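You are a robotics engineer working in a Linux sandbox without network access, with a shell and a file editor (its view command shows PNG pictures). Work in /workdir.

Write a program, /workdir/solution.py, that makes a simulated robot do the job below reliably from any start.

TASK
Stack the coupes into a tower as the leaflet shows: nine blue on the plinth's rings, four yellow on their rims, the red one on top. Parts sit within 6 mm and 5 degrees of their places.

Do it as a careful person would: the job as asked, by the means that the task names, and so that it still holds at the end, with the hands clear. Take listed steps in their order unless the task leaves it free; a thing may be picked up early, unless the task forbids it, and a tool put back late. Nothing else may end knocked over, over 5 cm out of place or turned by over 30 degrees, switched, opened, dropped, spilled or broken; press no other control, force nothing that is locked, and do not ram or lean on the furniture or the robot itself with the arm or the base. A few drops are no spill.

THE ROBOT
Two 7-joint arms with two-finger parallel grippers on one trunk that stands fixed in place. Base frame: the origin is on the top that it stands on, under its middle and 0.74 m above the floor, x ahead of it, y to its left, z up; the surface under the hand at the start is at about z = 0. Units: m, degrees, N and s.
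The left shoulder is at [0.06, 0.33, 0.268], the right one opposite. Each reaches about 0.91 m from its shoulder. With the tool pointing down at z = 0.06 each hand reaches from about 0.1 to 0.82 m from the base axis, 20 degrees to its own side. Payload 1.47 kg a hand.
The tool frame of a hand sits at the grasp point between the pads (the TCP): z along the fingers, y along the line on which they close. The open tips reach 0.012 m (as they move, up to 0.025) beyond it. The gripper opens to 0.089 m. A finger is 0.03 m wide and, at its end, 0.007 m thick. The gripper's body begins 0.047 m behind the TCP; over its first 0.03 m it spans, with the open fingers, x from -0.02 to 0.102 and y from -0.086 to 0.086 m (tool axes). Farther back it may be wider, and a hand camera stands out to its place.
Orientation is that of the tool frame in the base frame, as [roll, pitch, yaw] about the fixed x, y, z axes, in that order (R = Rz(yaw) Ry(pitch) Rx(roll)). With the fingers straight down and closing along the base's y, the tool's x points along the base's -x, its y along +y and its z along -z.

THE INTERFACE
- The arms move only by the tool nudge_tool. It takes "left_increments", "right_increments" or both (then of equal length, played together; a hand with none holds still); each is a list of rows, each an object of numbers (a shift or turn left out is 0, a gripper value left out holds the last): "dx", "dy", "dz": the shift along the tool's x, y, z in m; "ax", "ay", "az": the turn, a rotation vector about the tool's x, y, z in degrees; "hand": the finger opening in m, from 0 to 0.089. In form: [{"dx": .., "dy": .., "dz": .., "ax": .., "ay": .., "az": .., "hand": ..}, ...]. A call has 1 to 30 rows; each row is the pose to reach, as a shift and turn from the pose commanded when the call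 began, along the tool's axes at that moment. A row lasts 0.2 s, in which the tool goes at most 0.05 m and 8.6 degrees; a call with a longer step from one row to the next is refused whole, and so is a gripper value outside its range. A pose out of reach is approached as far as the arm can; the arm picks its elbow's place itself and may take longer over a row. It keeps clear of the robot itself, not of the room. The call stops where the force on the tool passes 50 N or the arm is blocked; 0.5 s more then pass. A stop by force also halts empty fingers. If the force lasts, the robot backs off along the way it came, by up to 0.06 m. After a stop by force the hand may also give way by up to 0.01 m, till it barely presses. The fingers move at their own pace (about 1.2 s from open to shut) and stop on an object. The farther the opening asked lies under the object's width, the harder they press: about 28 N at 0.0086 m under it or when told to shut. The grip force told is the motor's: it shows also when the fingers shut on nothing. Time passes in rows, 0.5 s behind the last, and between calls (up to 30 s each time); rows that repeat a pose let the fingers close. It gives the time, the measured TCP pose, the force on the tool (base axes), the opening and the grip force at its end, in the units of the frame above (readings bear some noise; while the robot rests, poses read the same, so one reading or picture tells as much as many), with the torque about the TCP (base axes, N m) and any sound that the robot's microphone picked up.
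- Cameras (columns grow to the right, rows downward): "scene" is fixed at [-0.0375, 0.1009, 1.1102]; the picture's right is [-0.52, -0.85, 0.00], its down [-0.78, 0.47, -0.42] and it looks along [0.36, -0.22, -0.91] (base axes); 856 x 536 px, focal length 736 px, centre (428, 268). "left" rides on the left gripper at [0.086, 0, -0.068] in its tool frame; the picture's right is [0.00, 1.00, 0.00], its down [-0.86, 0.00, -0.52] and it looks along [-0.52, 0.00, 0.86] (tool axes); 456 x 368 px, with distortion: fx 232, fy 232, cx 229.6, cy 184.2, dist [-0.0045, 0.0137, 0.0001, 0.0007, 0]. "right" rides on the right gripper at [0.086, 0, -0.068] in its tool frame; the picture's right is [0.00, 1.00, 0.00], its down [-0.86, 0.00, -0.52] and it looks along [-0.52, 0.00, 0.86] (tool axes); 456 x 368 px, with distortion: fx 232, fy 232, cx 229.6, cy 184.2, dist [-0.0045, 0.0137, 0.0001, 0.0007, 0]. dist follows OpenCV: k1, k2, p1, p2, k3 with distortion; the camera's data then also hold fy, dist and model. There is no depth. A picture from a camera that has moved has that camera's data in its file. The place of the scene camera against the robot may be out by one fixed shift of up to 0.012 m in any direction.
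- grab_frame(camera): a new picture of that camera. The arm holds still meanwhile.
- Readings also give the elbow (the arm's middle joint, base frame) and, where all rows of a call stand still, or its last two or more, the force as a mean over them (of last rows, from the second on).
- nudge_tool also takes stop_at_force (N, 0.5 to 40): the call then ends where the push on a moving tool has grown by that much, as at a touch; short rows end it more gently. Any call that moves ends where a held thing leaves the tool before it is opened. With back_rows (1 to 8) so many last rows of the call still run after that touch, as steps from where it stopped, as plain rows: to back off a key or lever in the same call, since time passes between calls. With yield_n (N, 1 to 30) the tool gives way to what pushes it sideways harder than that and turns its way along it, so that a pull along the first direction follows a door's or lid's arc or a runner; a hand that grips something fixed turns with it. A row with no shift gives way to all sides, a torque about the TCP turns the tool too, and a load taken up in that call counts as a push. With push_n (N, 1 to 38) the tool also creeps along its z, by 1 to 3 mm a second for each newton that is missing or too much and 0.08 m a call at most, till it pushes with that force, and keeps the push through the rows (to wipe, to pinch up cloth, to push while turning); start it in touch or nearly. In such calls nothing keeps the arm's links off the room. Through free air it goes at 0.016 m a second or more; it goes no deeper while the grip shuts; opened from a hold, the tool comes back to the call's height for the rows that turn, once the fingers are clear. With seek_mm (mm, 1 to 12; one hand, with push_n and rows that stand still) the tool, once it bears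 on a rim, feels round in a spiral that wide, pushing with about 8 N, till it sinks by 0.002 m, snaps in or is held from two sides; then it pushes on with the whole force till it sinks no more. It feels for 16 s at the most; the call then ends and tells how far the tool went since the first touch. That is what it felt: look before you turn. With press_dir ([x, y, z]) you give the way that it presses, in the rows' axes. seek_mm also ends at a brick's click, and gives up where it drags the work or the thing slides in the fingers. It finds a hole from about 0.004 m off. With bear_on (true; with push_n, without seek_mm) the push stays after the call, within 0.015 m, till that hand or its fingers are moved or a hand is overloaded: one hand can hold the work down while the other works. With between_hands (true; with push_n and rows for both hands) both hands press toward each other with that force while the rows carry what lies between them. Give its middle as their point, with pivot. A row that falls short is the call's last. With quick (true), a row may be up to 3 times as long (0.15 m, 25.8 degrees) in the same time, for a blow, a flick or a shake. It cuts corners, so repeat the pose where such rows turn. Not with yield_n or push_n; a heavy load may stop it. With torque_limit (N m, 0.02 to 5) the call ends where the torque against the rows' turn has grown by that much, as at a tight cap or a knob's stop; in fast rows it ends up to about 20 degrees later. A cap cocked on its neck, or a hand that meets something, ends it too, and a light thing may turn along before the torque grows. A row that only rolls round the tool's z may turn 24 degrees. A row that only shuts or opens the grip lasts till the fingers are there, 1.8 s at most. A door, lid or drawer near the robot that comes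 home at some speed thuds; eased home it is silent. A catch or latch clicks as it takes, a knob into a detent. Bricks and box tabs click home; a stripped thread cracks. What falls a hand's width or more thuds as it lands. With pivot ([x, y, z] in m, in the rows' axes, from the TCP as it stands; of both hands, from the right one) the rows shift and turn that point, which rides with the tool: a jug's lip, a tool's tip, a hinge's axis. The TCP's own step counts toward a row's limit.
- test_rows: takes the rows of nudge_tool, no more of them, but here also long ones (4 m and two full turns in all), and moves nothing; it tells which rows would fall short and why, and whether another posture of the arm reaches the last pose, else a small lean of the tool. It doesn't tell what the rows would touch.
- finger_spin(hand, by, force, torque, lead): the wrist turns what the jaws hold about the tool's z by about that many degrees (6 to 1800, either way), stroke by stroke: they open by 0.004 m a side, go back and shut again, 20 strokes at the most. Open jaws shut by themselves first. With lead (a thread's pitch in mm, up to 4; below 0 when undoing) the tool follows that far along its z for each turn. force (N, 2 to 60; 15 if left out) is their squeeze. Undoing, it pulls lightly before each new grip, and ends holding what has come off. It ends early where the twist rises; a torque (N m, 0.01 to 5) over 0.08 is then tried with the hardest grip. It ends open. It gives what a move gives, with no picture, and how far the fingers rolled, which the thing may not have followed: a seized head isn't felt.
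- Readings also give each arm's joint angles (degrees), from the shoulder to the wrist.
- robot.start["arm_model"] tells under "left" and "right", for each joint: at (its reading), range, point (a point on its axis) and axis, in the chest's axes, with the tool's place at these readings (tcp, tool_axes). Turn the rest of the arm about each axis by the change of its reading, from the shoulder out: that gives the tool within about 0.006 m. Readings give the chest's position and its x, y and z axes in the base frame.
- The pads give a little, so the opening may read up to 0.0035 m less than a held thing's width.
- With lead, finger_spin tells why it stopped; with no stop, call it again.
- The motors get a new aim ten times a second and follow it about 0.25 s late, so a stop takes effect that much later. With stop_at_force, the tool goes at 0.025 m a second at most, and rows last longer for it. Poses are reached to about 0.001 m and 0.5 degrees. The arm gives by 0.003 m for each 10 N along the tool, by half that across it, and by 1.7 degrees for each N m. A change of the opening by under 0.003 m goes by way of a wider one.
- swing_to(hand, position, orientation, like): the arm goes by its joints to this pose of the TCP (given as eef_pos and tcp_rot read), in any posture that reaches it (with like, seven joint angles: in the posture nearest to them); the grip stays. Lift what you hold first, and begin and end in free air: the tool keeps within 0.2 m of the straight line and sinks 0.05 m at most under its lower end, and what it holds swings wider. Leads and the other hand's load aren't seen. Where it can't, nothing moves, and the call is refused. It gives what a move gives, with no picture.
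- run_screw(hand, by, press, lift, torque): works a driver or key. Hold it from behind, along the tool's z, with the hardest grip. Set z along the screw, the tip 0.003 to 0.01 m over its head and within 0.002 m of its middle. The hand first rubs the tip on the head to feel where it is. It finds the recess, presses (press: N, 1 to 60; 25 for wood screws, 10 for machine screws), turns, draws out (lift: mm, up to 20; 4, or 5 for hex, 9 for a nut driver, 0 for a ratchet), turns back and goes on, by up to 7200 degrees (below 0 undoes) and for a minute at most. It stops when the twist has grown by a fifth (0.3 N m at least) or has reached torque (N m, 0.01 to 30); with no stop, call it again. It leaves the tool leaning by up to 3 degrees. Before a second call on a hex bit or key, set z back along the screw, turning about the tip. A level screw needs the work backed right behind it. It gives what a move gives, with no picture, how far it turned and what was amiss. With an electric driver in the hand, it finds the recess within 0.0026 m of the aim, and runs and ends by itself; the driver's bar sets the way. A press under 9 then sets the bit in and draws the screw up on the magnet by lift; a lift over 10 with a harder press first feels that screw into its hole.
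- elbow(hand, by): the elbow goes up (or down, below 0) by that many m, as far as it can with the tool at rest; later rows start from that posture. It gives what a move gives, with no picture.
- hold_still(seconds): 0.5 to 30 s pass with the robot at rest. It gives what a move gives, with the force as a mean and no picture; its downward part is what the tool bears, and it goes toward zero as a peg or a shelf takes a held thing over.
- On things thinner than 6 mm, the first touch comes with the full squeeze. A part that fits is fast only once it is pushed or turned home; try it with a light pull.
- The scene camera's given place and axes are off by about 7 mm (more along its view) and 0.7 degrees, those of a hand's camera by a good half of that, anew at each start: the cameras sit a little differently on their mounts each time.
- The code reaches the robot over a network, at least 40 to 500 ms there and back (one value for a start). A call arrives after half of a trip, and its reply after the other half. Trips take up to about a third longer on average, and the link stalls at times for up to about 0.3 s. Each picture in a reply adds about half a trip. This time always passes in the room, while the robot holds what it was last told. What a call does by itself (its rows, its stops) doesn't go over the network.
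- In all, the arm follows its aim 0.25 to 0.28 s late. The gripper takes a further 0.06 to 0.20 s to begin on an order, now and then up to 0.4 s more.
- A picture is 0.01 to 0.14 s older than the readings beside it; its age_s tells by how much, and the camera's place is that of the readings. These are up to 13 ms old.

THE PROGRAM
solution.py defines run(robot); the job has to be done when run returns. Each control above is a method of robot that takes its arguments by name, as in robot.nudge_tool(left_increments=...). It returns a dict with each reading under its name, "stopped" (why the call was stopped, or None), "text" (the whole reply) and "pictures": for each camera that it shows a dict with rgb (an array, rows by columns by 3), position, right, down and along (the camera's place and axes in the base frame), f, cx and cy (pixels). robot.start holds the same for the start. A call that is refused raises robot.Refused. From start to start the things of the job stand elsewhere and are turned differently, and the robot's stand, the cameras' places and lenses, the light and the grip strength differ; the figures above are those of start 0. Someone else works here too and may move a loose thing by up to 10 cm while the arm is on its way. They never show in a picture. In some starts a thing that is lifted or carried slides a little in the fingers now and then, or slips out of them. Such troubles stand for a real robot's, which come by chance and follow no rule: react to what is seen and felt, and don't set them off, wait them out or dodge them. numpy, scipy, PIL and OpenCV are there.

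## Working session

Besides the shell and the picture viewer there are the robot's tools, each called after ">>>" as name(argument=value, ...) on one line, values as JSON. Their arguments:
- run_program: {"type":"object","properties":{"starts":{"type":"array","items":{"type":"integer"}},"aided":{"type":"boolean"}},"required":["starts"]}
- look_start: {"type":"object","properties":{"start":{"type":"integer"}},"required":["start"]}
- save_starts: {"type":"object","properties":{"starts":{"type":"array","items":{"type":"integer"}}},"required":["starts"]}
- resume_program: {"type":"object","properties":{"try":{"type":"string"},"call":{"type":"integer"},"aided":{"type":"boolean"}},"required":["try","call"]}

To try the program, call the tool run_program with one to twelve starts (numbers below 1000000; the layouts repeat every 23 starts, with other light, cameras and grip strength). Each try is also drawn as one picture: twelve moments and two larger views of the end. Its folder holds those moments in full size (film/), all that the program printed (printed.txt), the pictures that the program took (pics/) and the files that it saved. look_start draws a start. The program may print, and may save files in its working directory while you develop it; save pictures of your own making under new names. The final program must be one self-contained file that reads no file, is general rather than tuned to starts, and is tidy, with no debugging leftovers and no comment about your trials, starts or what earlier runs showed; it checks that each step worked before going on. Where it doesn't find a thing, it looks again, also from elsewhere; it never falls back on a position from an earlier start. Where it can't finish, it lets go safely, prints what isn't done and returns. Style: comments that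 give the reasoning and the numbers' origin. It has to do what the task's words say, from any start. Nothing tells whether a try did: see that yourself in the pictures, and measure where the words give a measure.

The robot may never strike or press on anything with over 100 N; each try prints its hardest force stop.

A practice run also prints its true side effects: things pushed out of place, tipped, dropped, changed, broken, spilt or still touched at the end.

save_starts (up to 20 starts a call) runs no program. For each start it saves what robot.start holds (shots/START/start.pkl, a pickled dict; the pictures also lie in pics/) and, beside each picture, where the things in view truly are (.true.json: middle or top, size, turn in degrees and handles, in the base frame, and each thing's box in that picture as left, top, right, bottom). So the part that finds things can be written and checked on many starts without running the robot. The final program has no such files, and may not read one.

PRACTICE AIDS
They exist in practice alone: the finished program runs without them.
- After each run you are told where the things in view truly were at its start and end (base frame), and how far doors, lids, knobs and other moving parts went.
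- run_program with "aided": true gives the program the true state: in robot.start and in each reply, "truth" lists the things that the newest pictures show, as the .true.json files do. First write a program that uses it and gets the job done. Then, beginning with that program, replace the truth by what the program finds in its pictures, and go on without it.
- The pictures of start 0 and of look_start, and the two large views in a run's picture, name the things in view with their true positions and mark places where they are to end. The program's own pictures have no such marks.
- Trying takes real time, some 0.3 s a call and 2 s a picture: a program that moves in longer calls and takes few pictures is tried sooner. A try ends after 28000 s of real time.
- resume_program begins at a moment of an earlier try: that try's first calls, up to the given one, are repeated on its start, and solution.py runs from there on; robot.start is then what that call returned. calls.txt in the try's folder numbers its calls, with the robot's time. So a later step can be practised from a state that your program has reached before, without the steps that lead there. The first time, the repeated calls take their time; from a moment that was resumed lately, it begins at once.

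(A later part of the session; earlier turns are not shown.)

```bash
cd /workdir/dev; cat p1_vision.py
```

```text
"""Stack fourteen coupes into the leaflet's tower: 3 x 3 blue, 2 x 2 yellow, one red.

The plinth's rings calibrate the hand cameras, which then find the coupes. Each coupe is
gripped round its bowl from above, measured in the hand, set down by touch and looked at
again. Lengths are in m, angles in degrees, and places in the base frame.
"""
import copy
from collections import Counter, namedtuple
from contextlib import suppress
from itertools import chain, islice, product

import cv2
import numpy as np
from scipy import ndimage
from scipy.optimize import least_squares
from scipy.sparse import coo_matrix
from scipy.sparse.csgraph import dijkstra
from scipy.spatial import KDTree
from scipy.spatial.distance import cdist
from scipy.spatial.transform import Rotation

# ---------------------------------------------------------------- the things' measures

# A coupe as circles (radius, height over its sole), fitted to the edge of its colour in
# calibrated pictures. That edge lies up to 1 mm inside the true one.
HEIGHT, BOWL_RADIUS, FOOT_RADIUS = 0.078, 0.028, 0.024
BOWL = ((0.0278, HEIGHT), (0.0268, 0.064), (0.0250, 0.056), (0.0205, 0.049), (0.0105, 0.041))
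FOOT = ((0.0235, 0.0), (0.0233, 0.0025))
STEM = ((0.004, 0.003), (0.004, 0.041))

# The plinth: a square slate with 3 x 3 gold rings, measured in calibrated pictures.
PLINTH_TOP, PLINTH_HALF, PITCH, RING_RADIUS = 0.012, 0.105, 0.062, 0.0256
RINGS = np.array([(i, j) for i in (-1, 0, 1) for j in (-1, 0, 1)], float)

# The table's half width. The leaflet stands within 0.06 of its middle.
TABLE_HALF = 0.63

# The leaflet leans back at 60 degrees. Its print, in 2 cm cells from dark (#) to white (.),
# serves to find it: it is an obstacle, and the coupes drawn on it must not count.
LEAFLET_SLOPE, LEAFLET_CELL = 60.0, 0.02
LEAFLET = (
    ".+++++++++...........",
    "...++..++............",
    "......++.....+.......",
    ".........++......+...",
    "..+#+...+###+...++...",
    ".+####+.+###....+++..",
    ".+###+..+++++..++++..",
    "....+....+++....++...",
    ".....................",
    "..........+....+++++.",
    ".........+++..+#####.",
    "...+.....##++.+#####.",
    "...++...+###+.+#####.",
    "..+++...+###+.+#####.",
    "..........+....+++++.",
)

# Weights of white-balanced R, G, B that sum to zero, so that any grey gives 0, and that
# give 0 or less for the two other colours. Over the pixel's brightness, a coupe gives 0.12
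# to 0.4 and the room less than 0.04.
CHROMA = {"blue": (-0.5, -0.5, 1.0), "yellow": (0.0, 1.0, -1.0), "red": (1.0, -1.5, 0.5)}
TINT_NONE, TINT_FULL = 0.04, 0.10


def unit(angle):
    """The horizontal unit vector(s) with this heading."""
    return np.stack([np.cos(np.radians(angle)), np.sin(np.radians(angle))], -1)


def heading(vector):
    return np.degrees(np.arctan2(vector[1], vector[0]))


def wrap(angle):
    return (angle + 180.0) % 360.0 - 180.0


def turned(points, angle):
    """Plane points turned about the origin."""
    return np.asarray(points) @ np.array([unit(angle), unit(angle + 90.0)])


def at_height(points, z):
    points = np.asarray(points, float)
    return np.concatenate([points, np.full(points.shape[:-1] + (1,), z)], -1)


def circles(profile, count):
    around = unit(np.arange(count) * 360.0 / count)
    return np.concatenate([at_height(radius * around, z) for radius, z in profile])


def disc_kernel(radius, cell):
    reach = int(radius / cell)
    y, x = np.mgrid[-reach:reach + 1, -reach:reach + 1] * cell
    kernel = (np.hypot(x, y) <= radius).astype(np.float32)
    return kernel / kernel.sum()


def table_grid(cell):
    """Points [row, column, xy] over all of the table that the arms can reach."""
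    return np.stack(np.meshgrid(np.arange(-0.16, 0.80, cell), np.arange(-0.86, 0.86, cell),
                                indexing="ij"), -1)


# ---------------------------------------------------------------- pictures

def white_of(rgb):
    """A camera's colour cast: the median of its brighter greys, which the table dominates."""
    pixels = rgb.reshape(-1, 3).astype(np.float32)
    top = pixels.max(1)
    greys = pixels[(top - pixels.min(1) < 0.4 * top) & (top < 250)]
    return np.median(greys[greys.sum(1) >= np.percentile(greys.sum(1), 60)], 0)


class View:
    """A white-balanced picture, its camera's geometry, and the robot as balls (x, y, z, radius)."""

    def __init__(self, camera, picture, white, mount, robot):
        self.camera, self.robot = camera, robot
        self.given = (np.array(picture["position"], float),
                      np.array([picture[axis] for axis in ("right", "down", "along")], float))
        self.focal = np.array([picture["f"], picture.get("fy", picture["f"])])
        self.centre = np.array([picture["cx"], picture["cy"]])
        self.dist = np.array(picture.get("dist", np.zeros(5)), float)
        rgb = picture["rgb"].astype(np.float32) / white
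        self.grey = rgb.mean(2)
        self.chroma = {colour: rgb @ np.float32(weights) for colour, weights in CHROMA.items()}
        # The 0.25 keeps the grain of black things from counting as colour.
        self.tint = {colour: np.clip((chroma / (3 * self.grey + 0.25) - TINT_NONE)
                                     / (TINT_FULL - TINT_NONE), 0, 1)
                     for colour, chroma in self.chroma.items()}
        self.clear = np.ones(self.grey.shape, np.float32)
        self.remount(mount)

    def remount(self, mount):
        """Correct the given pose by a shift and a rotation vector in the camera's axes."""
        position, axes = self.given
        self.position = position + mount[:3] @ axes
        self.axes = Rotation.from_rotvec(mount[3:]).as_matrix() @ axes

    def project(self, points):
        q = (points - self.position) @ self.axes.T
        depth = np.maximum(q[..., 2], 1e-3)
        x, y = (np.clip(q[..., i] / depth, -3, 3) for i in (0, 1))
        k1, k2, p1, p2, k3 = self.dist
        r2 = x * x + y * y
        radial = 1 + r2 * (k1 + r2 * (k2 + r2 * k3))
        bent = np.stack([x * radial + 2 * p1 * x * y + p2 * (r2 + 2 * x * x),
                         y * radial + 2 * p2 * x * y + p1 * (r2 + 2 * y * y)], -1)
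        return bent * self.focal + self.centre

    def on_plane(self, pixels, z):
        """Where the rays through these pixels meet the level plane at z."""
        flat = cv2.undistortPoints(((pixels - self.centre) / self.focal).reshape(-1, 1, 2),
                                   np.eye(3), self.dist).reshape(-1, 2)
        rays = at_height(flat, 1.0) @ self.axes
        return (self.position + rays * ((z - self.position[2]) / rays[:, 2:]))[:, :2]

    @staticmethod
    def sample(image, pixels):
        return ndimage.map_coordinates(image, [pixels[..., 1], pixels[..., 0]], order=1)

    def shows(self, points):
        """Which points are in the picture, not masked and not behind the robot."""
        rays, balls, radii = points - self.position, self.robot[:, :3] - self.position, self.robot[:, 3] + 0.015
        outside = np.linalg.norm(balls, axis=1) > radii
        lengths, dots = (rays ** 2).sum(-1, keepdims=True), rays @ balls.T
        nearest = np.clip(dots / lengths, 0, 1)
        hidden = (balls ** 2).sum(1) - 2 * nearest * dots + nearest ** 2 * lengths < radii ** 2
        return (self.sample(self.clear, self.project(points)) > 0.99) & ~(hidden & outside).any(-1)

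    def silhouette(self, parts):
        """The pixels covered by convex parts, each given by its corner points."""
        mask = np.zeros(self.grey.shape, np.uint8)
        for part in parts:
            part = part[(part - self.position) @ self.axes[2] > 0.005]
            if len(part) < 3:
                continue
            hull = cv2.convexHull(np.round(self.project(part) * 4).astype(np.int32))
            cv2.fillConvexPoly(mask, hull, 1, shift=2)
        return mask > 0

    def without(self, parts):
        """A copy in which nothing is read where these parts are seen."""
        view = copy.copy(self)
        view.clear = self.clear * ~self.silhouette(parts)
        return view


# ---------------------------------------------------------------- plinth and calibration
# A plinth is [x, y, heading, z] of its middle ring.

def on_plinth(plinth, cells):
    return plinth[:2] + turned(PITCH * np.asarray(cells), plinth[2])


def search_plinth(view):
    """The plinth that best fits nine bright rings on dark ground in one view."""
    cell = 0.002
    grid = table_grid(cell)
    grey = view.sample(view.grey, view.project(at_height(grid, PLINTH_TOP)))
    ground = cv2.morphologyEx(grey, cv2.MORPH_OPEN, np.ones((7, 7), np.uint8))
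    lines = np.minimum((grey - ground) / (ground + 0.1), 0.5) * (ground < 0.6)
    y, x = np.mgrid[-16:17, -16:17] * cell
    ring = np.exp(-0.5 * ((np.hypot(x, y) - RING_RADIUS) / cell) ** 2)
    inside = np.hypot(x, y) < RING_RADIUS - 0.008
    response = cv2.filter2D(lines, -1, (ring / ring.sum() - inside / inside.sum()).astype(np.float32))
    fits = []
    for angle in range(-45, 45, 2):
        rings = [np.roll(response, -shift, (0, 1))
                 for shift in np.round(turned(RINGS * PITCH, angle) / cell).astype(int)]
        # The weakest ring counts too: six rings alone would also fit one pitch aside.
        score = np.mean(rings, 0) + np.min(rings, 0)
        fits.append((score.max(), *grid.reshape(-1, 2)[score.argmax()], angle, PLINTH_TOP))
    return np.array(max(fits)[1:])


def ring_pixels(view, plinth, reach):
    """Pixels on the rings' middle lines within reach of where they should be, and their ring."""
    steps = np.linspace(-reach, reach, 41)
    spokes = unit(np.arange(0, 360, 15))[:, None] * (RING_RADIUS + steps)[:, None]
    pixels = view.project(at_height(on_plinth(plinth, RINGS)[:, None, None] + spokes, plinth[3]))
    grey = view.sample(view.grey, pixels)
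    ground, peak = np.percentile(grey, 30, -1), grey.max(-1)
    weight = np.maximum(grey - (ground + peak)[..., None] / 2, 0) + 1e-9
    weight /= weight.sum(-1, keepdims=True)
    middle = weight @ steps
    spread = np.sqrt((weight * (steps - middle[..., None]) ** 2).sum(-1))
    # A ring is one thin line with slate on both sides and no coupe in front.
    good = ((peak > 1.4 * ground + 0.05) & (spread < 0.0011) & (np.abs(middle) < reach - 0.0015)
            & (view.sample(view.clear, pixels).min(-1) > 0.99)
            & (view.sample(np.maximum.reduce(list(view.tint.values())), pixels)[..., [0, -1]].max(-1) < 0.5))
    return (weight[..., None] * pixels).sum(2)[good], np.nonzero(good)[0]


def ring_errors(view, plinth, pixels, rings):
    """How far these pixels lie from their rings, in mm."""
    spokes = view.on_plane(pixels, plinth[3]) - on_plinth(plinth, RINGS)[rings]
    return (np.linalg.norm(spokes, axis=1) - RING_RADIUS) * 1000


def follow_plinth(view, plinth):
    """Refine the plinth in one view: (plinth, how many of the rings' 216 points agree).

    Its height is left free, for a camera's own may be out by 0.01 or more.
    """
    agreeing = 0
    for reach in (0.007, 0.005, 0.004, 0.004):
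        found = ring_pixels(view, plinth, reach)
        if len(found[1]) < 20:
            return plinth, 0
        fit = least_squares(lambda p: np.append(ring_errors(view, p, *found), (p[3] - PLINTH_TOP) / 0.01), plinth,
                            x_scale=(1e-3, 1e-3, 1.0, 1e-3), loss="soft_l1", f_scale=0.4)
        plinth, agreeing = fit.x, int((np.abs(fit.fun[:-1]) < 1.0).sum())
    return plinth, agreeing


def plinth_in(view):
    """The plinth as this view shows it, or None. Six rings, or 144 points, would also fit one pitch aside."""
    plinth, agreeing = follow_plinth(view, search_plinth(view))
    dbg("cal", view.camera, agreeing, plinth.round(4))  #D
    return plinth if agreeing > 150 else None


def calibrate(sightings):
    """Fit the cameras' mounts and the plinth to (view, the plinth in that view) pairs.

    Turning the wrist between views shows a mount's shift; moving sideways shows its turn.
    Returns the plinth, the mounts by camera and the rings' typical error in mm.
    """
    cameras = sorted({view.camera for view, _ in sightings})
    first = sightings[0][1][:3]
    # The plinth looks the same after a quarter turn, but its rings must keep their numbers.
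    found = [ring_pixels(view, plinth - (0, 0, 90 * round((plinth[2] - first[2]) / 90), 0), 0.004)
             for view, plinth in sightings]
    # The mounts' stated errors, 4 mm and 0.4 degrees, hold what the views leave open.
    spread = np.tile([0.004] * 3 + [np.radians(0.4)] * 3, len(cameras))

    def errors(values):
        mounts = dict(zip(cameras, values[3:].reshape(-1, 6)))
        parts = [values[3:] / spread]
        for (view, _), points in zip(sightings, found):
            view.remount(mounts[view.camera])
            parts.append(ring_errors(view, np.append(values[:3], PLINTH_TOP), *points))
        return np.concatenate(parts)

    fit = least_squares(errors, np.append(first, np.zeros(len(spread))), loss="soft_l1", f_scale=0.5,
                        x_scale=np.append((1e-3, 1e-3, 0.1), spread / 4))
    typical = np.median(np.abs(errors(fit.x)))
    return np.append(fit.x[:3], PLINTH_TOP), dict(zip(cameras, fit.x[3:].reshape(-1, 6))), typical


# ---------------------------------------------------------------- table and leaflet
# A leaflet is [x, y, heading] of the middle of its lower edge; it leans along the heading.

def leaflet_points(leaflet, across, up):
    flat = np.stack([up * np.cos(np.radians(LEAFLET_SLOPE)), across], -1)
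    height = up * np.sin(np.radians(LEAFLET_SLOPE))
    return np.concatenate([leaflet[:2] + turned(flat, leaflet[2]), height[..., None]], -1)


def leaflet_sheet(leaflet, cell, margin=0.0):
    """Points all over the sheet, about a cell apart."""
    half, length = len(LEAFLET[0]) * LEAFLET_CELL / 2 + margin, len(LEAFLET) * LEAFLET_CELL + margin
    across, up = np.meshgrid(np.linspace(-half, half, int(2 * half / cell) + 2),
                             np.linspace(0, length, int(length / cell) + 2))
    return leaflet_points(leaflet, across.ravel(), up.ravel())


def search_leaflet(views):
    """The leaflet whose print correlates best with the views: (correlation, leaflet)."""
    shades = np.array([["#+.".index(mark) for mark in row] for row in LEAFLET], float).ravel()
    row, column = np.indices((len(LEAFLET), len(LEAFLET[0]))).reshape(2, -1)
    across = ((len(LEAFLET[0]) - 1) / 2 - column) * LEAFLET_CELL
    up = (len(LEAFLET) - row) * LEAFLET_CELL
    blurred = [cv2.GaussianBlur(view.grey, (0, 0), view.focal[0] / 100) for view in views]

    def scores(places, angle):
        points = leaflet_points(np.array([0, 0, angle]), across, up) + at_height(places, 0)[:, None]
        total, count = 0.0, 0.0
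        for view, grey in zip(views, blurred):
            pixels = view.project(points)
            weight = view.sample(view.clear, pixels)
            seen = weight.sum(1, keepdims=True) + 1e-6
            a, b = (values - (weight * values).sum(1, keepdims=True) / seen
                    for values in (view.sample(grey, pixels), shades))
            sums = [(weight * product).sum(1) for product in (a * b, a * a, b * b)]
            total = total + seen[:, 0] * sums[0] / np.sqrt(sums[1] * sums[2] + 1e-6)
            count = count + seen[:, 0]
        # A glimpse of a few cells can match anything, so it needs more to score.
        return total / (count + len(shades) / 2)

    best = (0.0, np.array([0.55, 0.0, 0.0]))
    for span, step, angles in (((0.2, 0.5), 0.02, (0,)), ((0.04, 0.04), 0.008, range(-15, 16, 3))):
        offsets = np.meshgrid(*(np.arange(-reach, reach + step / 2, step) for reach in span))
        places = best[1][:2] + np.stack(offsets, -1).reshape(-1, 2)
        for angle in angles:
            score = scores(places, angle)
            if score.max() > best[0]:
                best = (score.max(), np.append(places[score.argmax()], angle))
    return best


def search_table(views, near):
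    """The y of the table's middle, by the darker ground beyond both edges: (score, y)."""
    middles = near + np.arange(-0.072, 0.074, 0.004)
    steps, count = 0.0, 0
    for view, side in product(views, (1, -1)):
        strips = [at_height(np.stack(np.meshgrid(np.arange(-0.08, 0.68, 0.008), middles + side * (TABLE_HALF + out)), -1), 0)
                  for out in (-0.012, 0.012)]
        inner, outer = (np.log(view.sample(view.grey, view.project(strip)) + 0.05) for strip in strips)
        shown = view.shows(strips[0]) & view.shows(strips[1])
        steps, count = steps + (np.clip((inner - outer) / 0.15, 0, 1) * shown).sum(1), count + shown.sum(1)
    score = ndimage.uniform_filter1d(steps / (count + 20), 3)
    return score.max(), middles[score.argmax()]


# ---------------------------------------------------------------- coupes

SHELL = np.concatenate([
    circles([(BOWL_RADIUS, HEIGHT), (BOWL_RADIUS, 0.071), (BOWL_RADIUS, 0.064), (0.026, 0.056), (0.022, 0.049),
             (0.012, 0.041), (FOOT_RADIUS, 0.002)], 36),
    circles([(0.004, z) for z in np.arange(0.006, 0.04, 0.008)], 3)])


class Coupe:
    """A coupe's colour and pose: the middle of its sole, and axes with z toward its rim."""

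    def __init__(self, colour, sole, axes=Rotation.identity()):
        self.colour, self.sole, self.axes = colour, np.array(sole, float), axes

    @property
    def axis(self):
        return self.axes.apply([0, 0, 1.0])

    @property
    def tilt(self):
        return np.degrees(np.arccos(np.clip(self.axis[2], -1, 1)))

    @property
    def fallen(self):
        return self.tilt > 8

    @property
    def lying(self):
        """Neither on its foot nor on its rim."""
        return 8 < self.tilt < 172

    def along(self, height):
        return self.sole + height * self.axis

    def place(self, points):
        return self.sole + self.axes.apply(points)

    def parts(self, count=24, margin=0.0):
        """Bowl, foot and stem, each as the corners of a convex body."""
        return [self.place(circles(np.add(profile, (margin, 0)), count)) for profile in (BOWL, FOOT, STEM)]

    def shell(self):
        """Points all over it, no more than 8 mm apart."""
        return self.place(SHELL)

    def clearance(self, points):
        """The least distance between these points and the cylinder that holds it."""
        local = self.axes.apply(points - self.sole, inverse=True)
        return np.hypot(np.maximum(np.hypot(local[:, 0], local[:, 1]) - BOWL_RADIUS, 0),
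                        np.maximum(np.abs(local[:, 2] - HEIGHT / 2) - HEIGHT / 2 + 0.004, 0)).min()

    def moved(self, change):
        """Shifted by change[:3], and tipped about its own x and y through its bowl's middle."""
        axes = self.axes * Rotation.from_rotvec([change[3], change[4], 0], degrees=True)
        pivot = HEIGHT - 0.01
        return Coupe(self.colour, self.along(pivot) + change[:3] - axes.apply([0, 0, pivot]), axes)


def bodies(coupes, margin=0.0):
    """The convex parts of all these coupes."""
    return [part for coupe in coupes for part in coupe.parts(margin=margin)]


OUTWARD = unit(np.arange(0, 360, 7.5))


def outline_edges(view, coupe, reach):
    """Match the model's outline to colour edges up to reach (m) away.

    Returns model points, outward picture normals, the edges' places along the normals and
    their weights, and the number of outline points that are in plain view.
    """
    bowl, foot = circles(BOWL, 96), circles(FOOT, 96)
    pixels = [view.project(coupe.place(part)) for part in (bowl, foot)]
    extents = [part @ OUTWARD.T for part in pixels]
    picks = [extent.argmax(0) for extent in extents]
    points = np.concatenate([bowl[picks[0]], foot[picks[1]]])
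    starts = np.concatenate([pixels[0][picks[0]], pixels[1][picks[1]]])
    normals = np.concatenate([OUTWARD, OUTWARD])
    # Where bowl and foot overlap, neither is outline.
    shown = np.concatenate([(extents[i][picks[i]] - extents[1 - i].max(0)).max(1) > 2 for i in (0, 1)])
    shown &= view.sample(view.clear, starts) > 0.99

    span = int(max(2 * reach * view.focal[0] / np.linalg.norm(coupe.along(0.05) - view.position), 4))
    steps = np.arange(-span - 8, span + 9) / 2
    rays = starts[:, None] + steps[:, None] * normals[:, None]
    tint = view.sample(view.tint[coupe.colour], rays)
    fall = -ndimage.gaussian_filter1d(view.sample(view.chroma[coupe.colour], rays), 1.5, order=1)
    inside = ndimage.maximum_filter1d(tint, 5)[:, 3:-13]
    outside = ndimage.uniform_filter1d(tint, 3)[:, 14:-2]
    clear = ndimage.minimum_filter1d(view.sample(view.clear, rays), 13)[:, 8:-8] > 0.99
    peak = (fall == ndimage.maximum_filter1d(fall, 3))[:, 8:-8]
    edge = fall[:, 8:-8] * (peak & (inside > 0.6) & (outside < 0.4) & clear)
    best = (edge * (1 - 0.5 * np.abs(steps[8:-8]) / steps[-9])).argmax(1)
    index = np.arange(len(best))
    left, top, right = (fall[index, best + 8 + i] for i in (-1, 0, 1))
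    good = shown & (edge[index, best] > 0.008)
    fine = (left - right) / np.minimum(2 * (left - 2 * top + right), -1e-9)
    places = (starts * normals).sum(1) + steps[best + 8] + fine / 2
    # Rim and foot have crisp edges; reflections wash the colour out of the bowl's flank.
    weights = np.where((points[:, 2] < 0.01) | (points[:, 2] > HEIGHT - 0.001), 1.0, 0.25)
    return points[good], normals[good], places[good], weights[good], int(shown.sum())


def fit_coupe(views, coupe, freedom, reaches=(0.008, 0.004, 0.002)):
    """Fit a coupe's outline in the views: (coupe, share of its visible outline that agrees).

    freedom holds, row by row, the changes (as Coupe.moved takes them) that are to be expected.
    """
    freedom = np.asarray(freedom, float)
    amounts, share = np.zeros(len(freedom)), 0.0
    for reach in reaches:
        edges = [outline_edges(view, coupe.moved(amounts @ freedom), reach) for view in views]
        weights = np.concatenate([edge[3] for edge in edges])
        if len(weights) < 10:
            return coupe, 0.0

        def errors(values):
            trial = coupe.moved(values @ freedom)
            gaps = [(view.project(trial.place(points)) * normals).sum(1) - places
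                    for view, (points, normals, places, _, _) in zip(views, edges) if len(points)]
            return np.append(np.concatenate(gaps) * weights, 0.5 * values)

        fit = least_squares(errors, amounts, loss="soft_l1", f_scale=0.3, xtol=1e-3, ftol=1e-3)
        amounts = fit.x
        share = (np.abs(fit.fun[:len(weights)]) < 0.8).sum() / max(sum(edge[4] for edge in edges), 30)
    return coupe.moved(amounts @ freedom), share


STANDING = ((0.02, 0, 0, 0, 0), (0, 0.02, 0, 0, 0))
ANYHOW = np.diag((0.02, 0.02, 0.02, 20, 20))


def coverage(view, coupe):
    """(share of the coupe's visible silhouette that has its colour, share that is visible)."""
    points = coupe.place(circles(((0.02, 0.072), (0.011, 0.06), (0.017, 0.002)), 16))
    shown = view.shows(points)
    return view.sample(view.tint[coupe.colour], view.project(points[shown])).sum() / max(shown.sum(), 1), shown.mean()


def standing_coupes(view, z=0.0):
    """All coupes in a view that stand at height z, each with its share of agreeing outline.

    Seen from anywhere, such a coupe's colour covers a disc at the rim's height and one at
    the foot's, one right over the other.
    """
    cell = 0.004
    grid = table_grid(cell)
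    levels = [(view.project(at_height(grid, z + height)), disc_kernel(radius, cell))
              for radius, height in ((0.026, 0.074), (0.022, 0.002))]
    found = []
    for colour, tint in view.tint.items():
        score = np.minimum(*(cv2.filter2D(view.sample(tint * view.clear, pixels), -1, kernel)
                             for pixels, kernel in levels))
        for _ in range(30):
            index = np.unravel_index(score.argmax(), score.shape)
            if score[index] < 0.6:
                break
            coupe, share = fit_coupe([view], Coupe(colour, at_height(grid[index], z)), STANDING)
            score[np.linalg.norm(grid - grid[index], axis=-1) < 0.03] = 0
            found.append((coupe, share))
    return found


def bowl_places(views, colour):
    """Places, the likeliest first, where rays through thick patches of a colour cross."""
    grid = table_grid(0.006).reshape(-1, 2)
    points = np.concatenate([at_height(grid, z) for z in np.arange(0.016, 0.24, 0.008)])
    score, backers = np.zeros(len(points)), np.zeros(len(points))
    for view in views:
        # What is masked may hide more of a bowl, so it doesn't make a patch thinner.
        patches = cv2.medianBlur(np.uint8((view.tint[colour] > 0.5) | (view.clear < 0.5)), 3)
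        pixels = view.project(points)
        seen = view.sample(view.clear, pixels) > 0.5
        thickness = (view.sample(cv2.distanceTransform(patches, cv2.DIST_L2, 3), pixels)
                     * ((points - view.position) @ view.axes[2]) / view.focal[0])
        score += seen * (np.minimum(thickness, BOWL_RADIUS) - 0.006)
        backers += seen & (thickness > 0.010)
    score[backers < 2] = 0
    while score.max() > 0.012:
        place = points[score.argmax()]
        score[np.linalg.norm(points - place, axis=1) < 0.03] = 0
        yield place


def explained(views, coupe):
    """The coloured less the uncoloured area under a coupe's silhouettes, in bowls."""
    total = 0.0
    for view in views:
        under = view.silhouette(coupe.parts(12))
        scale = (np.linalg.norm(coupe.along(0.05) - view.position) / view.focal[0] / BOWL_RADIUS) ** 2 / np.pi
        total += scale * ((2 * view.tint[coupe.colour][under] - 1) * view.clear[under]).sum()
    return total


def stray_coupe(views, colour):
    """The coupe, in any attitude, that best explains the views' patches of a colour, or None."""
    attitudes = [Rotation.from_euler("yz", (tilt, angle), degrees=True) for tilt in (0, 30, 60, 87, 115, 145, 180)
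                 for angle in np.linspace(0, 360, int(16 * np.sin(np.radians(tilt))) + 1, endpoint=False)]
    fits = []
    for place in islice(bowl_places(views, colour), 3):
        trials = [Coupe(colour, place - axes.apply([0, 0, 0.06]), axes) for axes in attitudes]
        for trial in sorted(trials, key=lambda trial: -explained(views, trial))[:4]:
            coupe, share = fit_coupe(views, trial, ANYHOW, reaches=(0.014, 0.01, 0.006, 0.004, 0.002))
            if share > 0.5 and coupe.shell()[:, 2].min() > -0.006:
                fits.append((explained(views, coupe) * share, coupe))
    if fits: dbg("  stray fits", [(round(g, 2), c.along(0.06).round(3), round(c.tilt)) for g, c in fits])  #D
    gain, coupe = max(fits, key=lambda fit: fit[0], default=(0.0, None))
    return coupe if gain > 0.6 else None
```

```bash
cd /workdir/dev; cat p2_arm.py
```

```text
# ---------------------------------------------------------------- the robot's shape
# A tool pose is [x, y, z, roll, pitch, yaw] as the robot reads it, with roll near 180 and the
# yaw (the heading of the camera's side) not wrapped. A pitch above 0 lowers the camera.
# A ball is [x, y, z, radius].

# Open, the fingers clear a bowl by 7 mm and its neighbours in the tower by 6 mm. Shut is far
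# enough under a bowl's width for the full grip force.
OPEN, SHUT = 0.070, 0.040
ORIGIN = np.zeros(6)

# The links, measured to about 0.01 by aiming one hand at the other arm with test_rows. Each
# runs between two marks on the chain floor (0), shoulder, upper arm's end, elbow, forearm's
# start, wrist, last motor, flange, TCP (8), and lies inward of it along a joint's axis.
LINKS = (  # from, to, joint, inward, radius
    (0.15, 1.00, 1, 0.000, 0.065), (1.00, 1.36, 1, 0.076, 0.064), (1.30, 1.75, 3, 0.015, 0.058),
    (1.82, 3.00, 3, 0.028, 0.062), (3.00, 4.25, 3, -0.065, 0.058), (4.00, 4.50, 3, 0.000, 0.058),
    (4.70, 5.00, 5, -0.045, 0.055), (5.00, 6.80, 5, 0.000, 0.057), (7.20, 7.70, 5, 0.000, 0.105))
BEADS = np.array([(mark, *link[2:]) for link in LINKS for mark in np.linspace(*link[:2], 4)])
TRUNK, SWINGING, WRIST = slice(0, 8), slice(4, 32), slice(24, 32)

# The camera pole between the arms, measured the same way; it leans back.
POLE = np.array([(0, 0, 0, 0.056), (0, 0, 0.07, 0.038)]
                + [(0.03 - 0.31 * z, 0, z, 0.038) for z in np.arange(0.11, 0.7, 0.04)])


def axes_of(pose):
    return Rotation.from_euler("xyz", pose[3:], degrees=True)


def continued(pose, before):
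    """The same pose, with its angles within half a turn of those before."""
    return np.append(pose[:3], before[3:] + wrap(pose[3:] - before[3:]))


def shifted(pose, by):
    return pose + np.pad(by, (0, 6 - len(by)))


def raised(pose, by):
    return shifted(pose, (0, 0, by))


def backed(pose, z):
    """The pose drawn back along its fingers, but at 45 degrees or steeper, to the height z."""
    fingers = axes_of(pose).apply([0, 0, 1.0])
    sideways = fingers[:2] / max(-fingers[2], np.linalg.norm(fingers[:2]))
    return shifted(pose, np.append(-sideways, 1) * (z - pose[2]))


def hand_boxes(gap):
    """[box, (low, high), xyz] in tool axes: fingers, their links, housing and camera."""
    # The tips swing on an arc: 0.012 beyond the TCP when open, 0.025 when shut.
    pad, tip = gap / 2, 0.012 + 0.013 * np.sqrt(max(1 - (gap / 0.089) ** 2, 0))
    return np.array([
        [(-0.015, pad, tip - 0.042), (0.015, pad + 0.012, tip)],
        [(-0.015, -pad - 0.012, tip - 0.042), (0.015, -pad, tip)],
        [(-0.020, pad, -0.09), (0.020, pad + 0.042, tip - 0.042)],
        [(-0.020, -pad - 0.042, -0.09), (0.020, -pad, tip - 0.042)],
        [(-0.020, -0.040, -0.09), (0.020, 0.040, -0.047)],
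        [(-0.052, -0.070, -0.15), (0.052, 0.070, -0.075)],
        [(0.040, -0.022, -0.15), (0.104, 0.022, -0.047)]])


def hand_corners(pose, gap=OPEN):
    """[box, corner, xyz] in the base frame."""
    picks = np.indices((2, 2, 2)).reshape(3, -1).T
    return pose[:3] + hand_boxes(gap)[:, picks, np.arange(3)] @ axes_of(pose).as_matrix().T


def hand_depth(pose):
    """How far the hand reaches under its TCP."""
    return pose[2] - hand_corners(pose)[..., 2].min()


def clearance(pose, things, boxes=hand_boxes(OPEN)):
    """The least distance, up to 0.05, between the open hand and these points or balls."""
    local, radii = (things[:, :3] - pose[:3]) @ axes_of(pose).as_matrix(), things[:, 3:].sum(1)
    near = (np.abs(local - (0.03, 0, -0.065)) < np.add.outer(radii, (0.125, 0.14, 0.14))).all(1)
    outside = np.maximum(np.maximum(boxes[:, 0] - local[near, None], local[near, None] - boxes[:, 1]), 0)
    return (np.linalg.norm(outside, axis=-1) - radii[near, None]).min(initial=0.05)


def carried(coupe, start, goal):
    """Where a coupe in the hand gets to when the tool goes from one pose to another."""
    turn = axes_of(goal) * axes_of(start).inv()
    return Coupe(coupe.colour, goal[:3] + turn.apply(coupe.sole - start[:3]), turn * coupe.axes)


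def between(balls, things):
    """The least distance between balls and other balls or points."""
    return (cdist(balls[:, :3], things[:, :3]) - balls[:, 3:] - things[:, 3:].sum(1)).min(initial=1.0)


# ---------------------------------------------------------------- paths

def eased(poses, step):
    """Row poses along a path, a step or 8.3 degrees (8.6 may be) apart at most, with gentler
    first and last rows so that the arm settles."""
    change = np.diff(poses, axis=0)
    rows = np.maximum(np.linalg.norm(change[:, :3], axis=1) / step, np.abs(change[:, 3:]).sum(1) / 8.3)
    along = np.append(0, np.cumsum(rows + 1e-6))
    speeds = np.ones(int(np.ceil(along[-1] + 1.6)))
    speeds[0] *= 0.5
    speeds[-2:] *= (0.65, 0.25)
    marks = np.cumsum(speeds) / speeds.sum() * along[-1]
    return np.stack([np.interp(marks, along, column) for column in poses.T], 1)


def rows_of(start, legs, step=0.04):
    """The row poses of each leg, which is a pose or a run of poses."""
    runs = []
    for leg in legs:
        runs.append(eased(np.vstack([start, leg]), step))
        start = runs[-1][-1]
    return runs


def route(start, goal, keep_off):
    """A smooth way over the table that shuns (points, radius, weight) zones where it can."""
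    cell = 0.015
    grid = table_grid(cell)
    cost = np.ones(grid.shape[:2])
    for points, radius, weight in keep_off:
        if len(points):
            cost += weight * np.maximum(1 - KDTree(np.asarray(points)[:, :2]).query(grid)[0] / radius, 0)
    node = np.arange(cost.size).reshape(cost.shape)
    here = node[2:-2, 2:-2].ravel()
    hops = [(i, j) for i in range(-2, 3) for j in range(-2, 3) if np.gcd(i, j) == 1]
    there = np.concatenate([here + i * cost.shape[1] + j for i, j in hops])
    lengths = np.repeat([np.hypot(*hop) for hop in hops], len(here))
    here = np.tile(here, len(hops))
    graph = coo_matrix((lengths * (cost.flat[here] + cost.flat[there]), (here, there)), (cost.size,) * 2)
    first, last = (np.linalg.norm(grid[2:-2, 2:-2] - end[:2], axis=-1).argmin() for end in (start, goal))
    first, last = node[2:-2, 2:-2].flat[first], node[2:-2, 2:-2].flat[last]
    before = dijkstra(graph.tocsr(), indices=first, return_predecessors=True)[1]
    nodes = [last]
    while nodes[-1] != first:
        nodes.append(before[nodes[-1]])
    way = np.vstack([start[:2], grid.reshape(-1, 2)[nodes[-2:0:-1]], goal[:2]])
    for _ in range(4):
        way[1:-1] = (way[:-2] + 2 * way[1:-1] + way[2:]) / 4
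    return way


# ---------------------------------------------------------------- an arm

class Trouble(Exception):
    """A step did not work as meant, and the scene must be looked at again."""


class Arm:
    """One arm: its model, its commanded pose, its latest readings and its moves."""

    def __init__(self, robot, side):
        self.robot, self.side, self.reading = robot, side, robot.start
        self.model = {name: np.array(values) for name, values in robot.start["arm_model"][side].items()}
        self.joints = np.vstack([self.model["point"], self.model["tcp"]]) + robot.start["chest position"]
        self.base = self.joints[0, :2]
        self.outward = np.sign(self.base[1])
        # The last joint reads about the tool's yaw less the arm's own heading (the right
        # arm is mirrored), which tells on what side of its end stop the wrist is.
        self.pose = self.pose_at(self.read("eef_pos"), self.outward * self.angles[6])
        self.pose = self.measured()
        self.load = None

    def read(self, name):
        return self.reading[f"{self.side}_{name}"]

    @property
    def angles(self):
        return np.array(self.read("joint angles"))

    @property
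    def holding(self):
        """Told to shut, empty fingers go to SHUT; round a bowl they stay well over that."""
        return self.read("grip_force") > 8 and self.read("finger_gap") > SHUT + 0.004

    @property
    def held(self):
        """The coupe in the hand, where it is now. The load is that coupe in the tool's frame."""
        return self.load and carried(self.load, ORIGIN, self.pose)

    @held.setter
    def held(self, coupe):
        self.load = coupe and carried(coupe, self.pose, ORIGIN)

    def measured(self):
        return continued(np.append(self.read("eef_pos"), self.read("tcp_rot")), self.pose)

    def reach(self, place):
        return np.linalg.norm(np.asarray(place)[..., :2] - self.base, axis=-1)

    def bearing(self, place):
        return heading((np.asarray(place)[..., :2] - self.base).T)

    def pose_at(self, place, twist=0.0, pitch=0.0):
        """The tool pointing down at a place. With no twist the camera is on the far side."""
        return np.array([*place, 180.0, pitch, self.bearing(place) + twist])

    def twist(self, pose):
        return pose[5] - self.bearing(pose)

    # ------------------------------------------------------------ the model

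    def skeleton(self, angles):
        """The joints' points (the TCP last) and axes, and the tool's axes, at these angles."""
        turn, points, axes = np.eye(3), [self.joints[0]], []
        for axis, change, link in zip(self.model["axis"], np.radians(angles - self.model["at"]),
                                      np.diff(self.joints, axis=0)):
            axes.append(turn @ axis)
            turn = turn @ cv2.Rodrigues(change * axis)[0]
            points.append(points[-1] + turn @ link)
        return np.array(points), np.array(axes), turn @ self.model["tool_axes"].T

    def pose_of(self, angles):
        points, _, tool = self.skeleton(angles)
        return np.append(points[-1], Rotation.from_matrix(tool).as_euler("xyz", degrees=True))

    def bulk(self, angles):
        """The balls that hold the arm and its hand."""
        points, axes, _ = self.skeleton(angles)
        forearm, motor = (points[i] + axes[i] * ((points[i - 1] - points[i]) @ axes[i]) for i in (4, 6))
        marks = np.array([points[0] * (1, 1, 0), *points[1:4], forearm, points[4], motor, *points[6:]])
        middles = np.maximum(1 - np.abs(BEADS[:, :1] - np.arange(len(marks))), 0) @ marks
        return np.hstack([middles - self.outward * BEADS[:, 2:3] * axes[BEADS[:, 1].astype(int)], BEADS[:, 3:]])

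    def slack(self, angles):
        """How far the joints are from their nearest end stop."""
        return min((angles - self.model["range"][:, 0]).min(), (self.model["range"][:, 1] - angles).min())

    def solve(self, pose, angles, swivel=None):
        """The joint angles for a pose, or None; swivel holds the third joint at that angle.

        The least change of the angles, which this finds, is also the robot's choice as long
        as that keeps it clear of itself: the elbows agree to about 5 mm.
        """
        goal, free = axes_of(pose).as_matrix(), (np.arange(7) != 2) | (swivel is None)
        if swivel is not None:
            angles = angles + (swivel - angles[2]) * np.array([-1, 0, 1, 0, 0, 0, 0])
        for _ in range(15):
            points, axes, tool = self.skeleton(angles)
            error = np.append(pose[:3] - points[-1], 0.3 * cv2.Rodrigues(goal @ tool.T)[0])
            if np.abs(error).max() < 0.001:
                return angles
            jacobian = np.hstack([np.cross(axes, points[-1] - points[:-1]), 0.3 * axes]).T * free
            step = np.degrees(jacobian.T @ np.linalg.solve(jacobian @ jacobian.T + 1e-5 * np.eye(6), error))
            angles = angles + step / max(np.abs(step).max() / 25, 1)
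        return None

    def posture(self, pose, swivel=0.0):
        """The angles for a pose with the elbow on top, or None."""
        guess = np.array([-self.outward * self.bearing(pose), -10, 0, 130, 0, 60, self.outward * self.twist(pose)])
        return self.solve(pose, guess, swivel)

    # ------------------------------------------------------------ moves

    def rows(self, poses):
        back, turn, rows = axes_of(self.pose).inv(), np.zeros(3), []
        for pose in poses:
            # Past half a turn, the rotation vector must go on growing and not flip.
            short = (back * axes_of(pose)).as_rotvec(degrees=True)
            turn = min(short, short * (1 - 360 / (np.linalg.norm(short) + 1e-9)), key=lambda v: np.linalg.norm(v - turn))
            rows.append(dict(zip(("dx", "dy", "dz", "ax", "ay", "az"),
                                 back.apply(pose[:3] - self.pose[:3]).tolist() + turn.tolist())))
        return rows

    def can_follow(self, legs):
        """Ask the robot whether the arm gets along these legs, clear of the robot itself."""
        runs = rows_of(self.pose, legs)
        # It takes 30 rows: thin each leg evenly but keep its end.
        stride = int(np.ceil(sum(map(len, runs)) / (30 - len(runs))))
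        rows = self.rows(np.vstack([poses[::-stride][::-1] for poses in runs]))
        reply = self.robot.test_rows(**{f"{self.side}_increments": rows})
        if "every row is in reach" not in reply["text"]: dbg("   TEST_ROWS:", reply["text"][:200])  #D
        return "every row is in reach" in reply["text"]

    def settle(self, reading, pose):
        """Take in the reply to a move to this pose; returns why the arm isn't there, or None."""
        self.reading, self.pose = reading, np.array(pose)
        error = self.measured() - self.pose
        short = np.abs(error[:3]).max() > 0.006 or np.abs(error[3:]).max() > 3
        stopped = reading["stopped"] or ("it fell short" if short else None)
        # Rows count from the commanded pose, which only the noisy readings tell: trust them
        # fully after a stop, otherwise just enough to keep from drifting.
        self.pose += error * (1.0 if stopped else 0.2)
        return stopped

    def check_load(self):
        if self.load and not self.holding:
            raise Trouble(f"the {self.load.colour} coupe slipped out")

    def send(self, poses, gap=None, **options):
        """Run one call through these poses; returns why it stopped early, or None."""
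        rows = self.rows(poses)
        if gap is not None:
            rows[0]["hand"] = gap
        stopped = self.settle(self.robot.nudge_tool(**{f"{self.side}_increments": rows}, **options), poses[-1])
        self.check_load()
        return stopped

    def move(self, *legs, step=0.04, gap=None):
        """Go along each leg, easing to rest between legs."""
        calls = []
        for poses in rows_of(self.pose, legs, step):
            if calls and len(calls[-1]) + len(poses) <= 30:
                calls[-1] = np.vstack([calls[-1], poses])
            else:
                calls += [poses[i:i + 30] for i in range(0, len(poses), 30)]
        for poses in calls:
            stopped = self.send(poses, gap)
            gap = None
            if stopped:
                raise Trouble(f"the {self.side} arm stopped: {stopped}")

    def feel_to(self, pose, force, fine=0.0):
        """Go straight to a pose unless something is touched; the last `fine` m go at 5 mm/s."""
        # A row goes 4.5 mm, about as far as a guarded move gets in its time, or turns 4.5 degrees.
        length = max(np.linalg.norm(pose[:3] - self.pose[:3]), np.abs(pose[3:] - self.pose[3:]).sum() / 1000, 1e-9)
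        fine = min(fine, length)
        marks = np.append(np.linspace(0, length - fine, int((length - fine) / 0.0045) + 2)[1:],
                          np.linspace(length - fine, length, int(fine / 0.001) + 1)[1:])
        poses = [self.pose + (pose - self.pose) * mark / length for mark in marks]
        return any(self.send(poses[i:i + 30], stop_at_force=force) for i in range(0, len(poses), 30))

    def set_gap(self, gap):
        self.send([self.pose], gap)
        return self.read("finger_gap")

    def let_go(self):
        self.load = None
        self.set_gap(OPEN)

    def swing(self, pose, angles):
        """Go by the joints to a pose, in about these angles."""
        stopped = self.settle(self.robot.swing_to(hand=self.side, position=pose[:3].tolist(), like=angles.tolist(),
                                                  orientation=wrap(pose[3:]).tolist()), pose)
        self.check_load()
        if stopped:
            raise Trouble(f"the {self.side} arm stopped: {stopped}")

    def swivel_to(self, swivel):
        """Swing the elbow round the resting tool, in steps so short that the tool hardly strays."""
        for step in np.linspace(self.angles[2], swivel, int((abs(swivel - self.angles[2]) + 26) / 30) + 1)[1:]:
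            angles = self.solve(self.pose, self.angles, step)
            if angles is None:
                raise Trouble(f"the {self.side} elbow can't swing round")
            self.swing(self.pose, angles)
```

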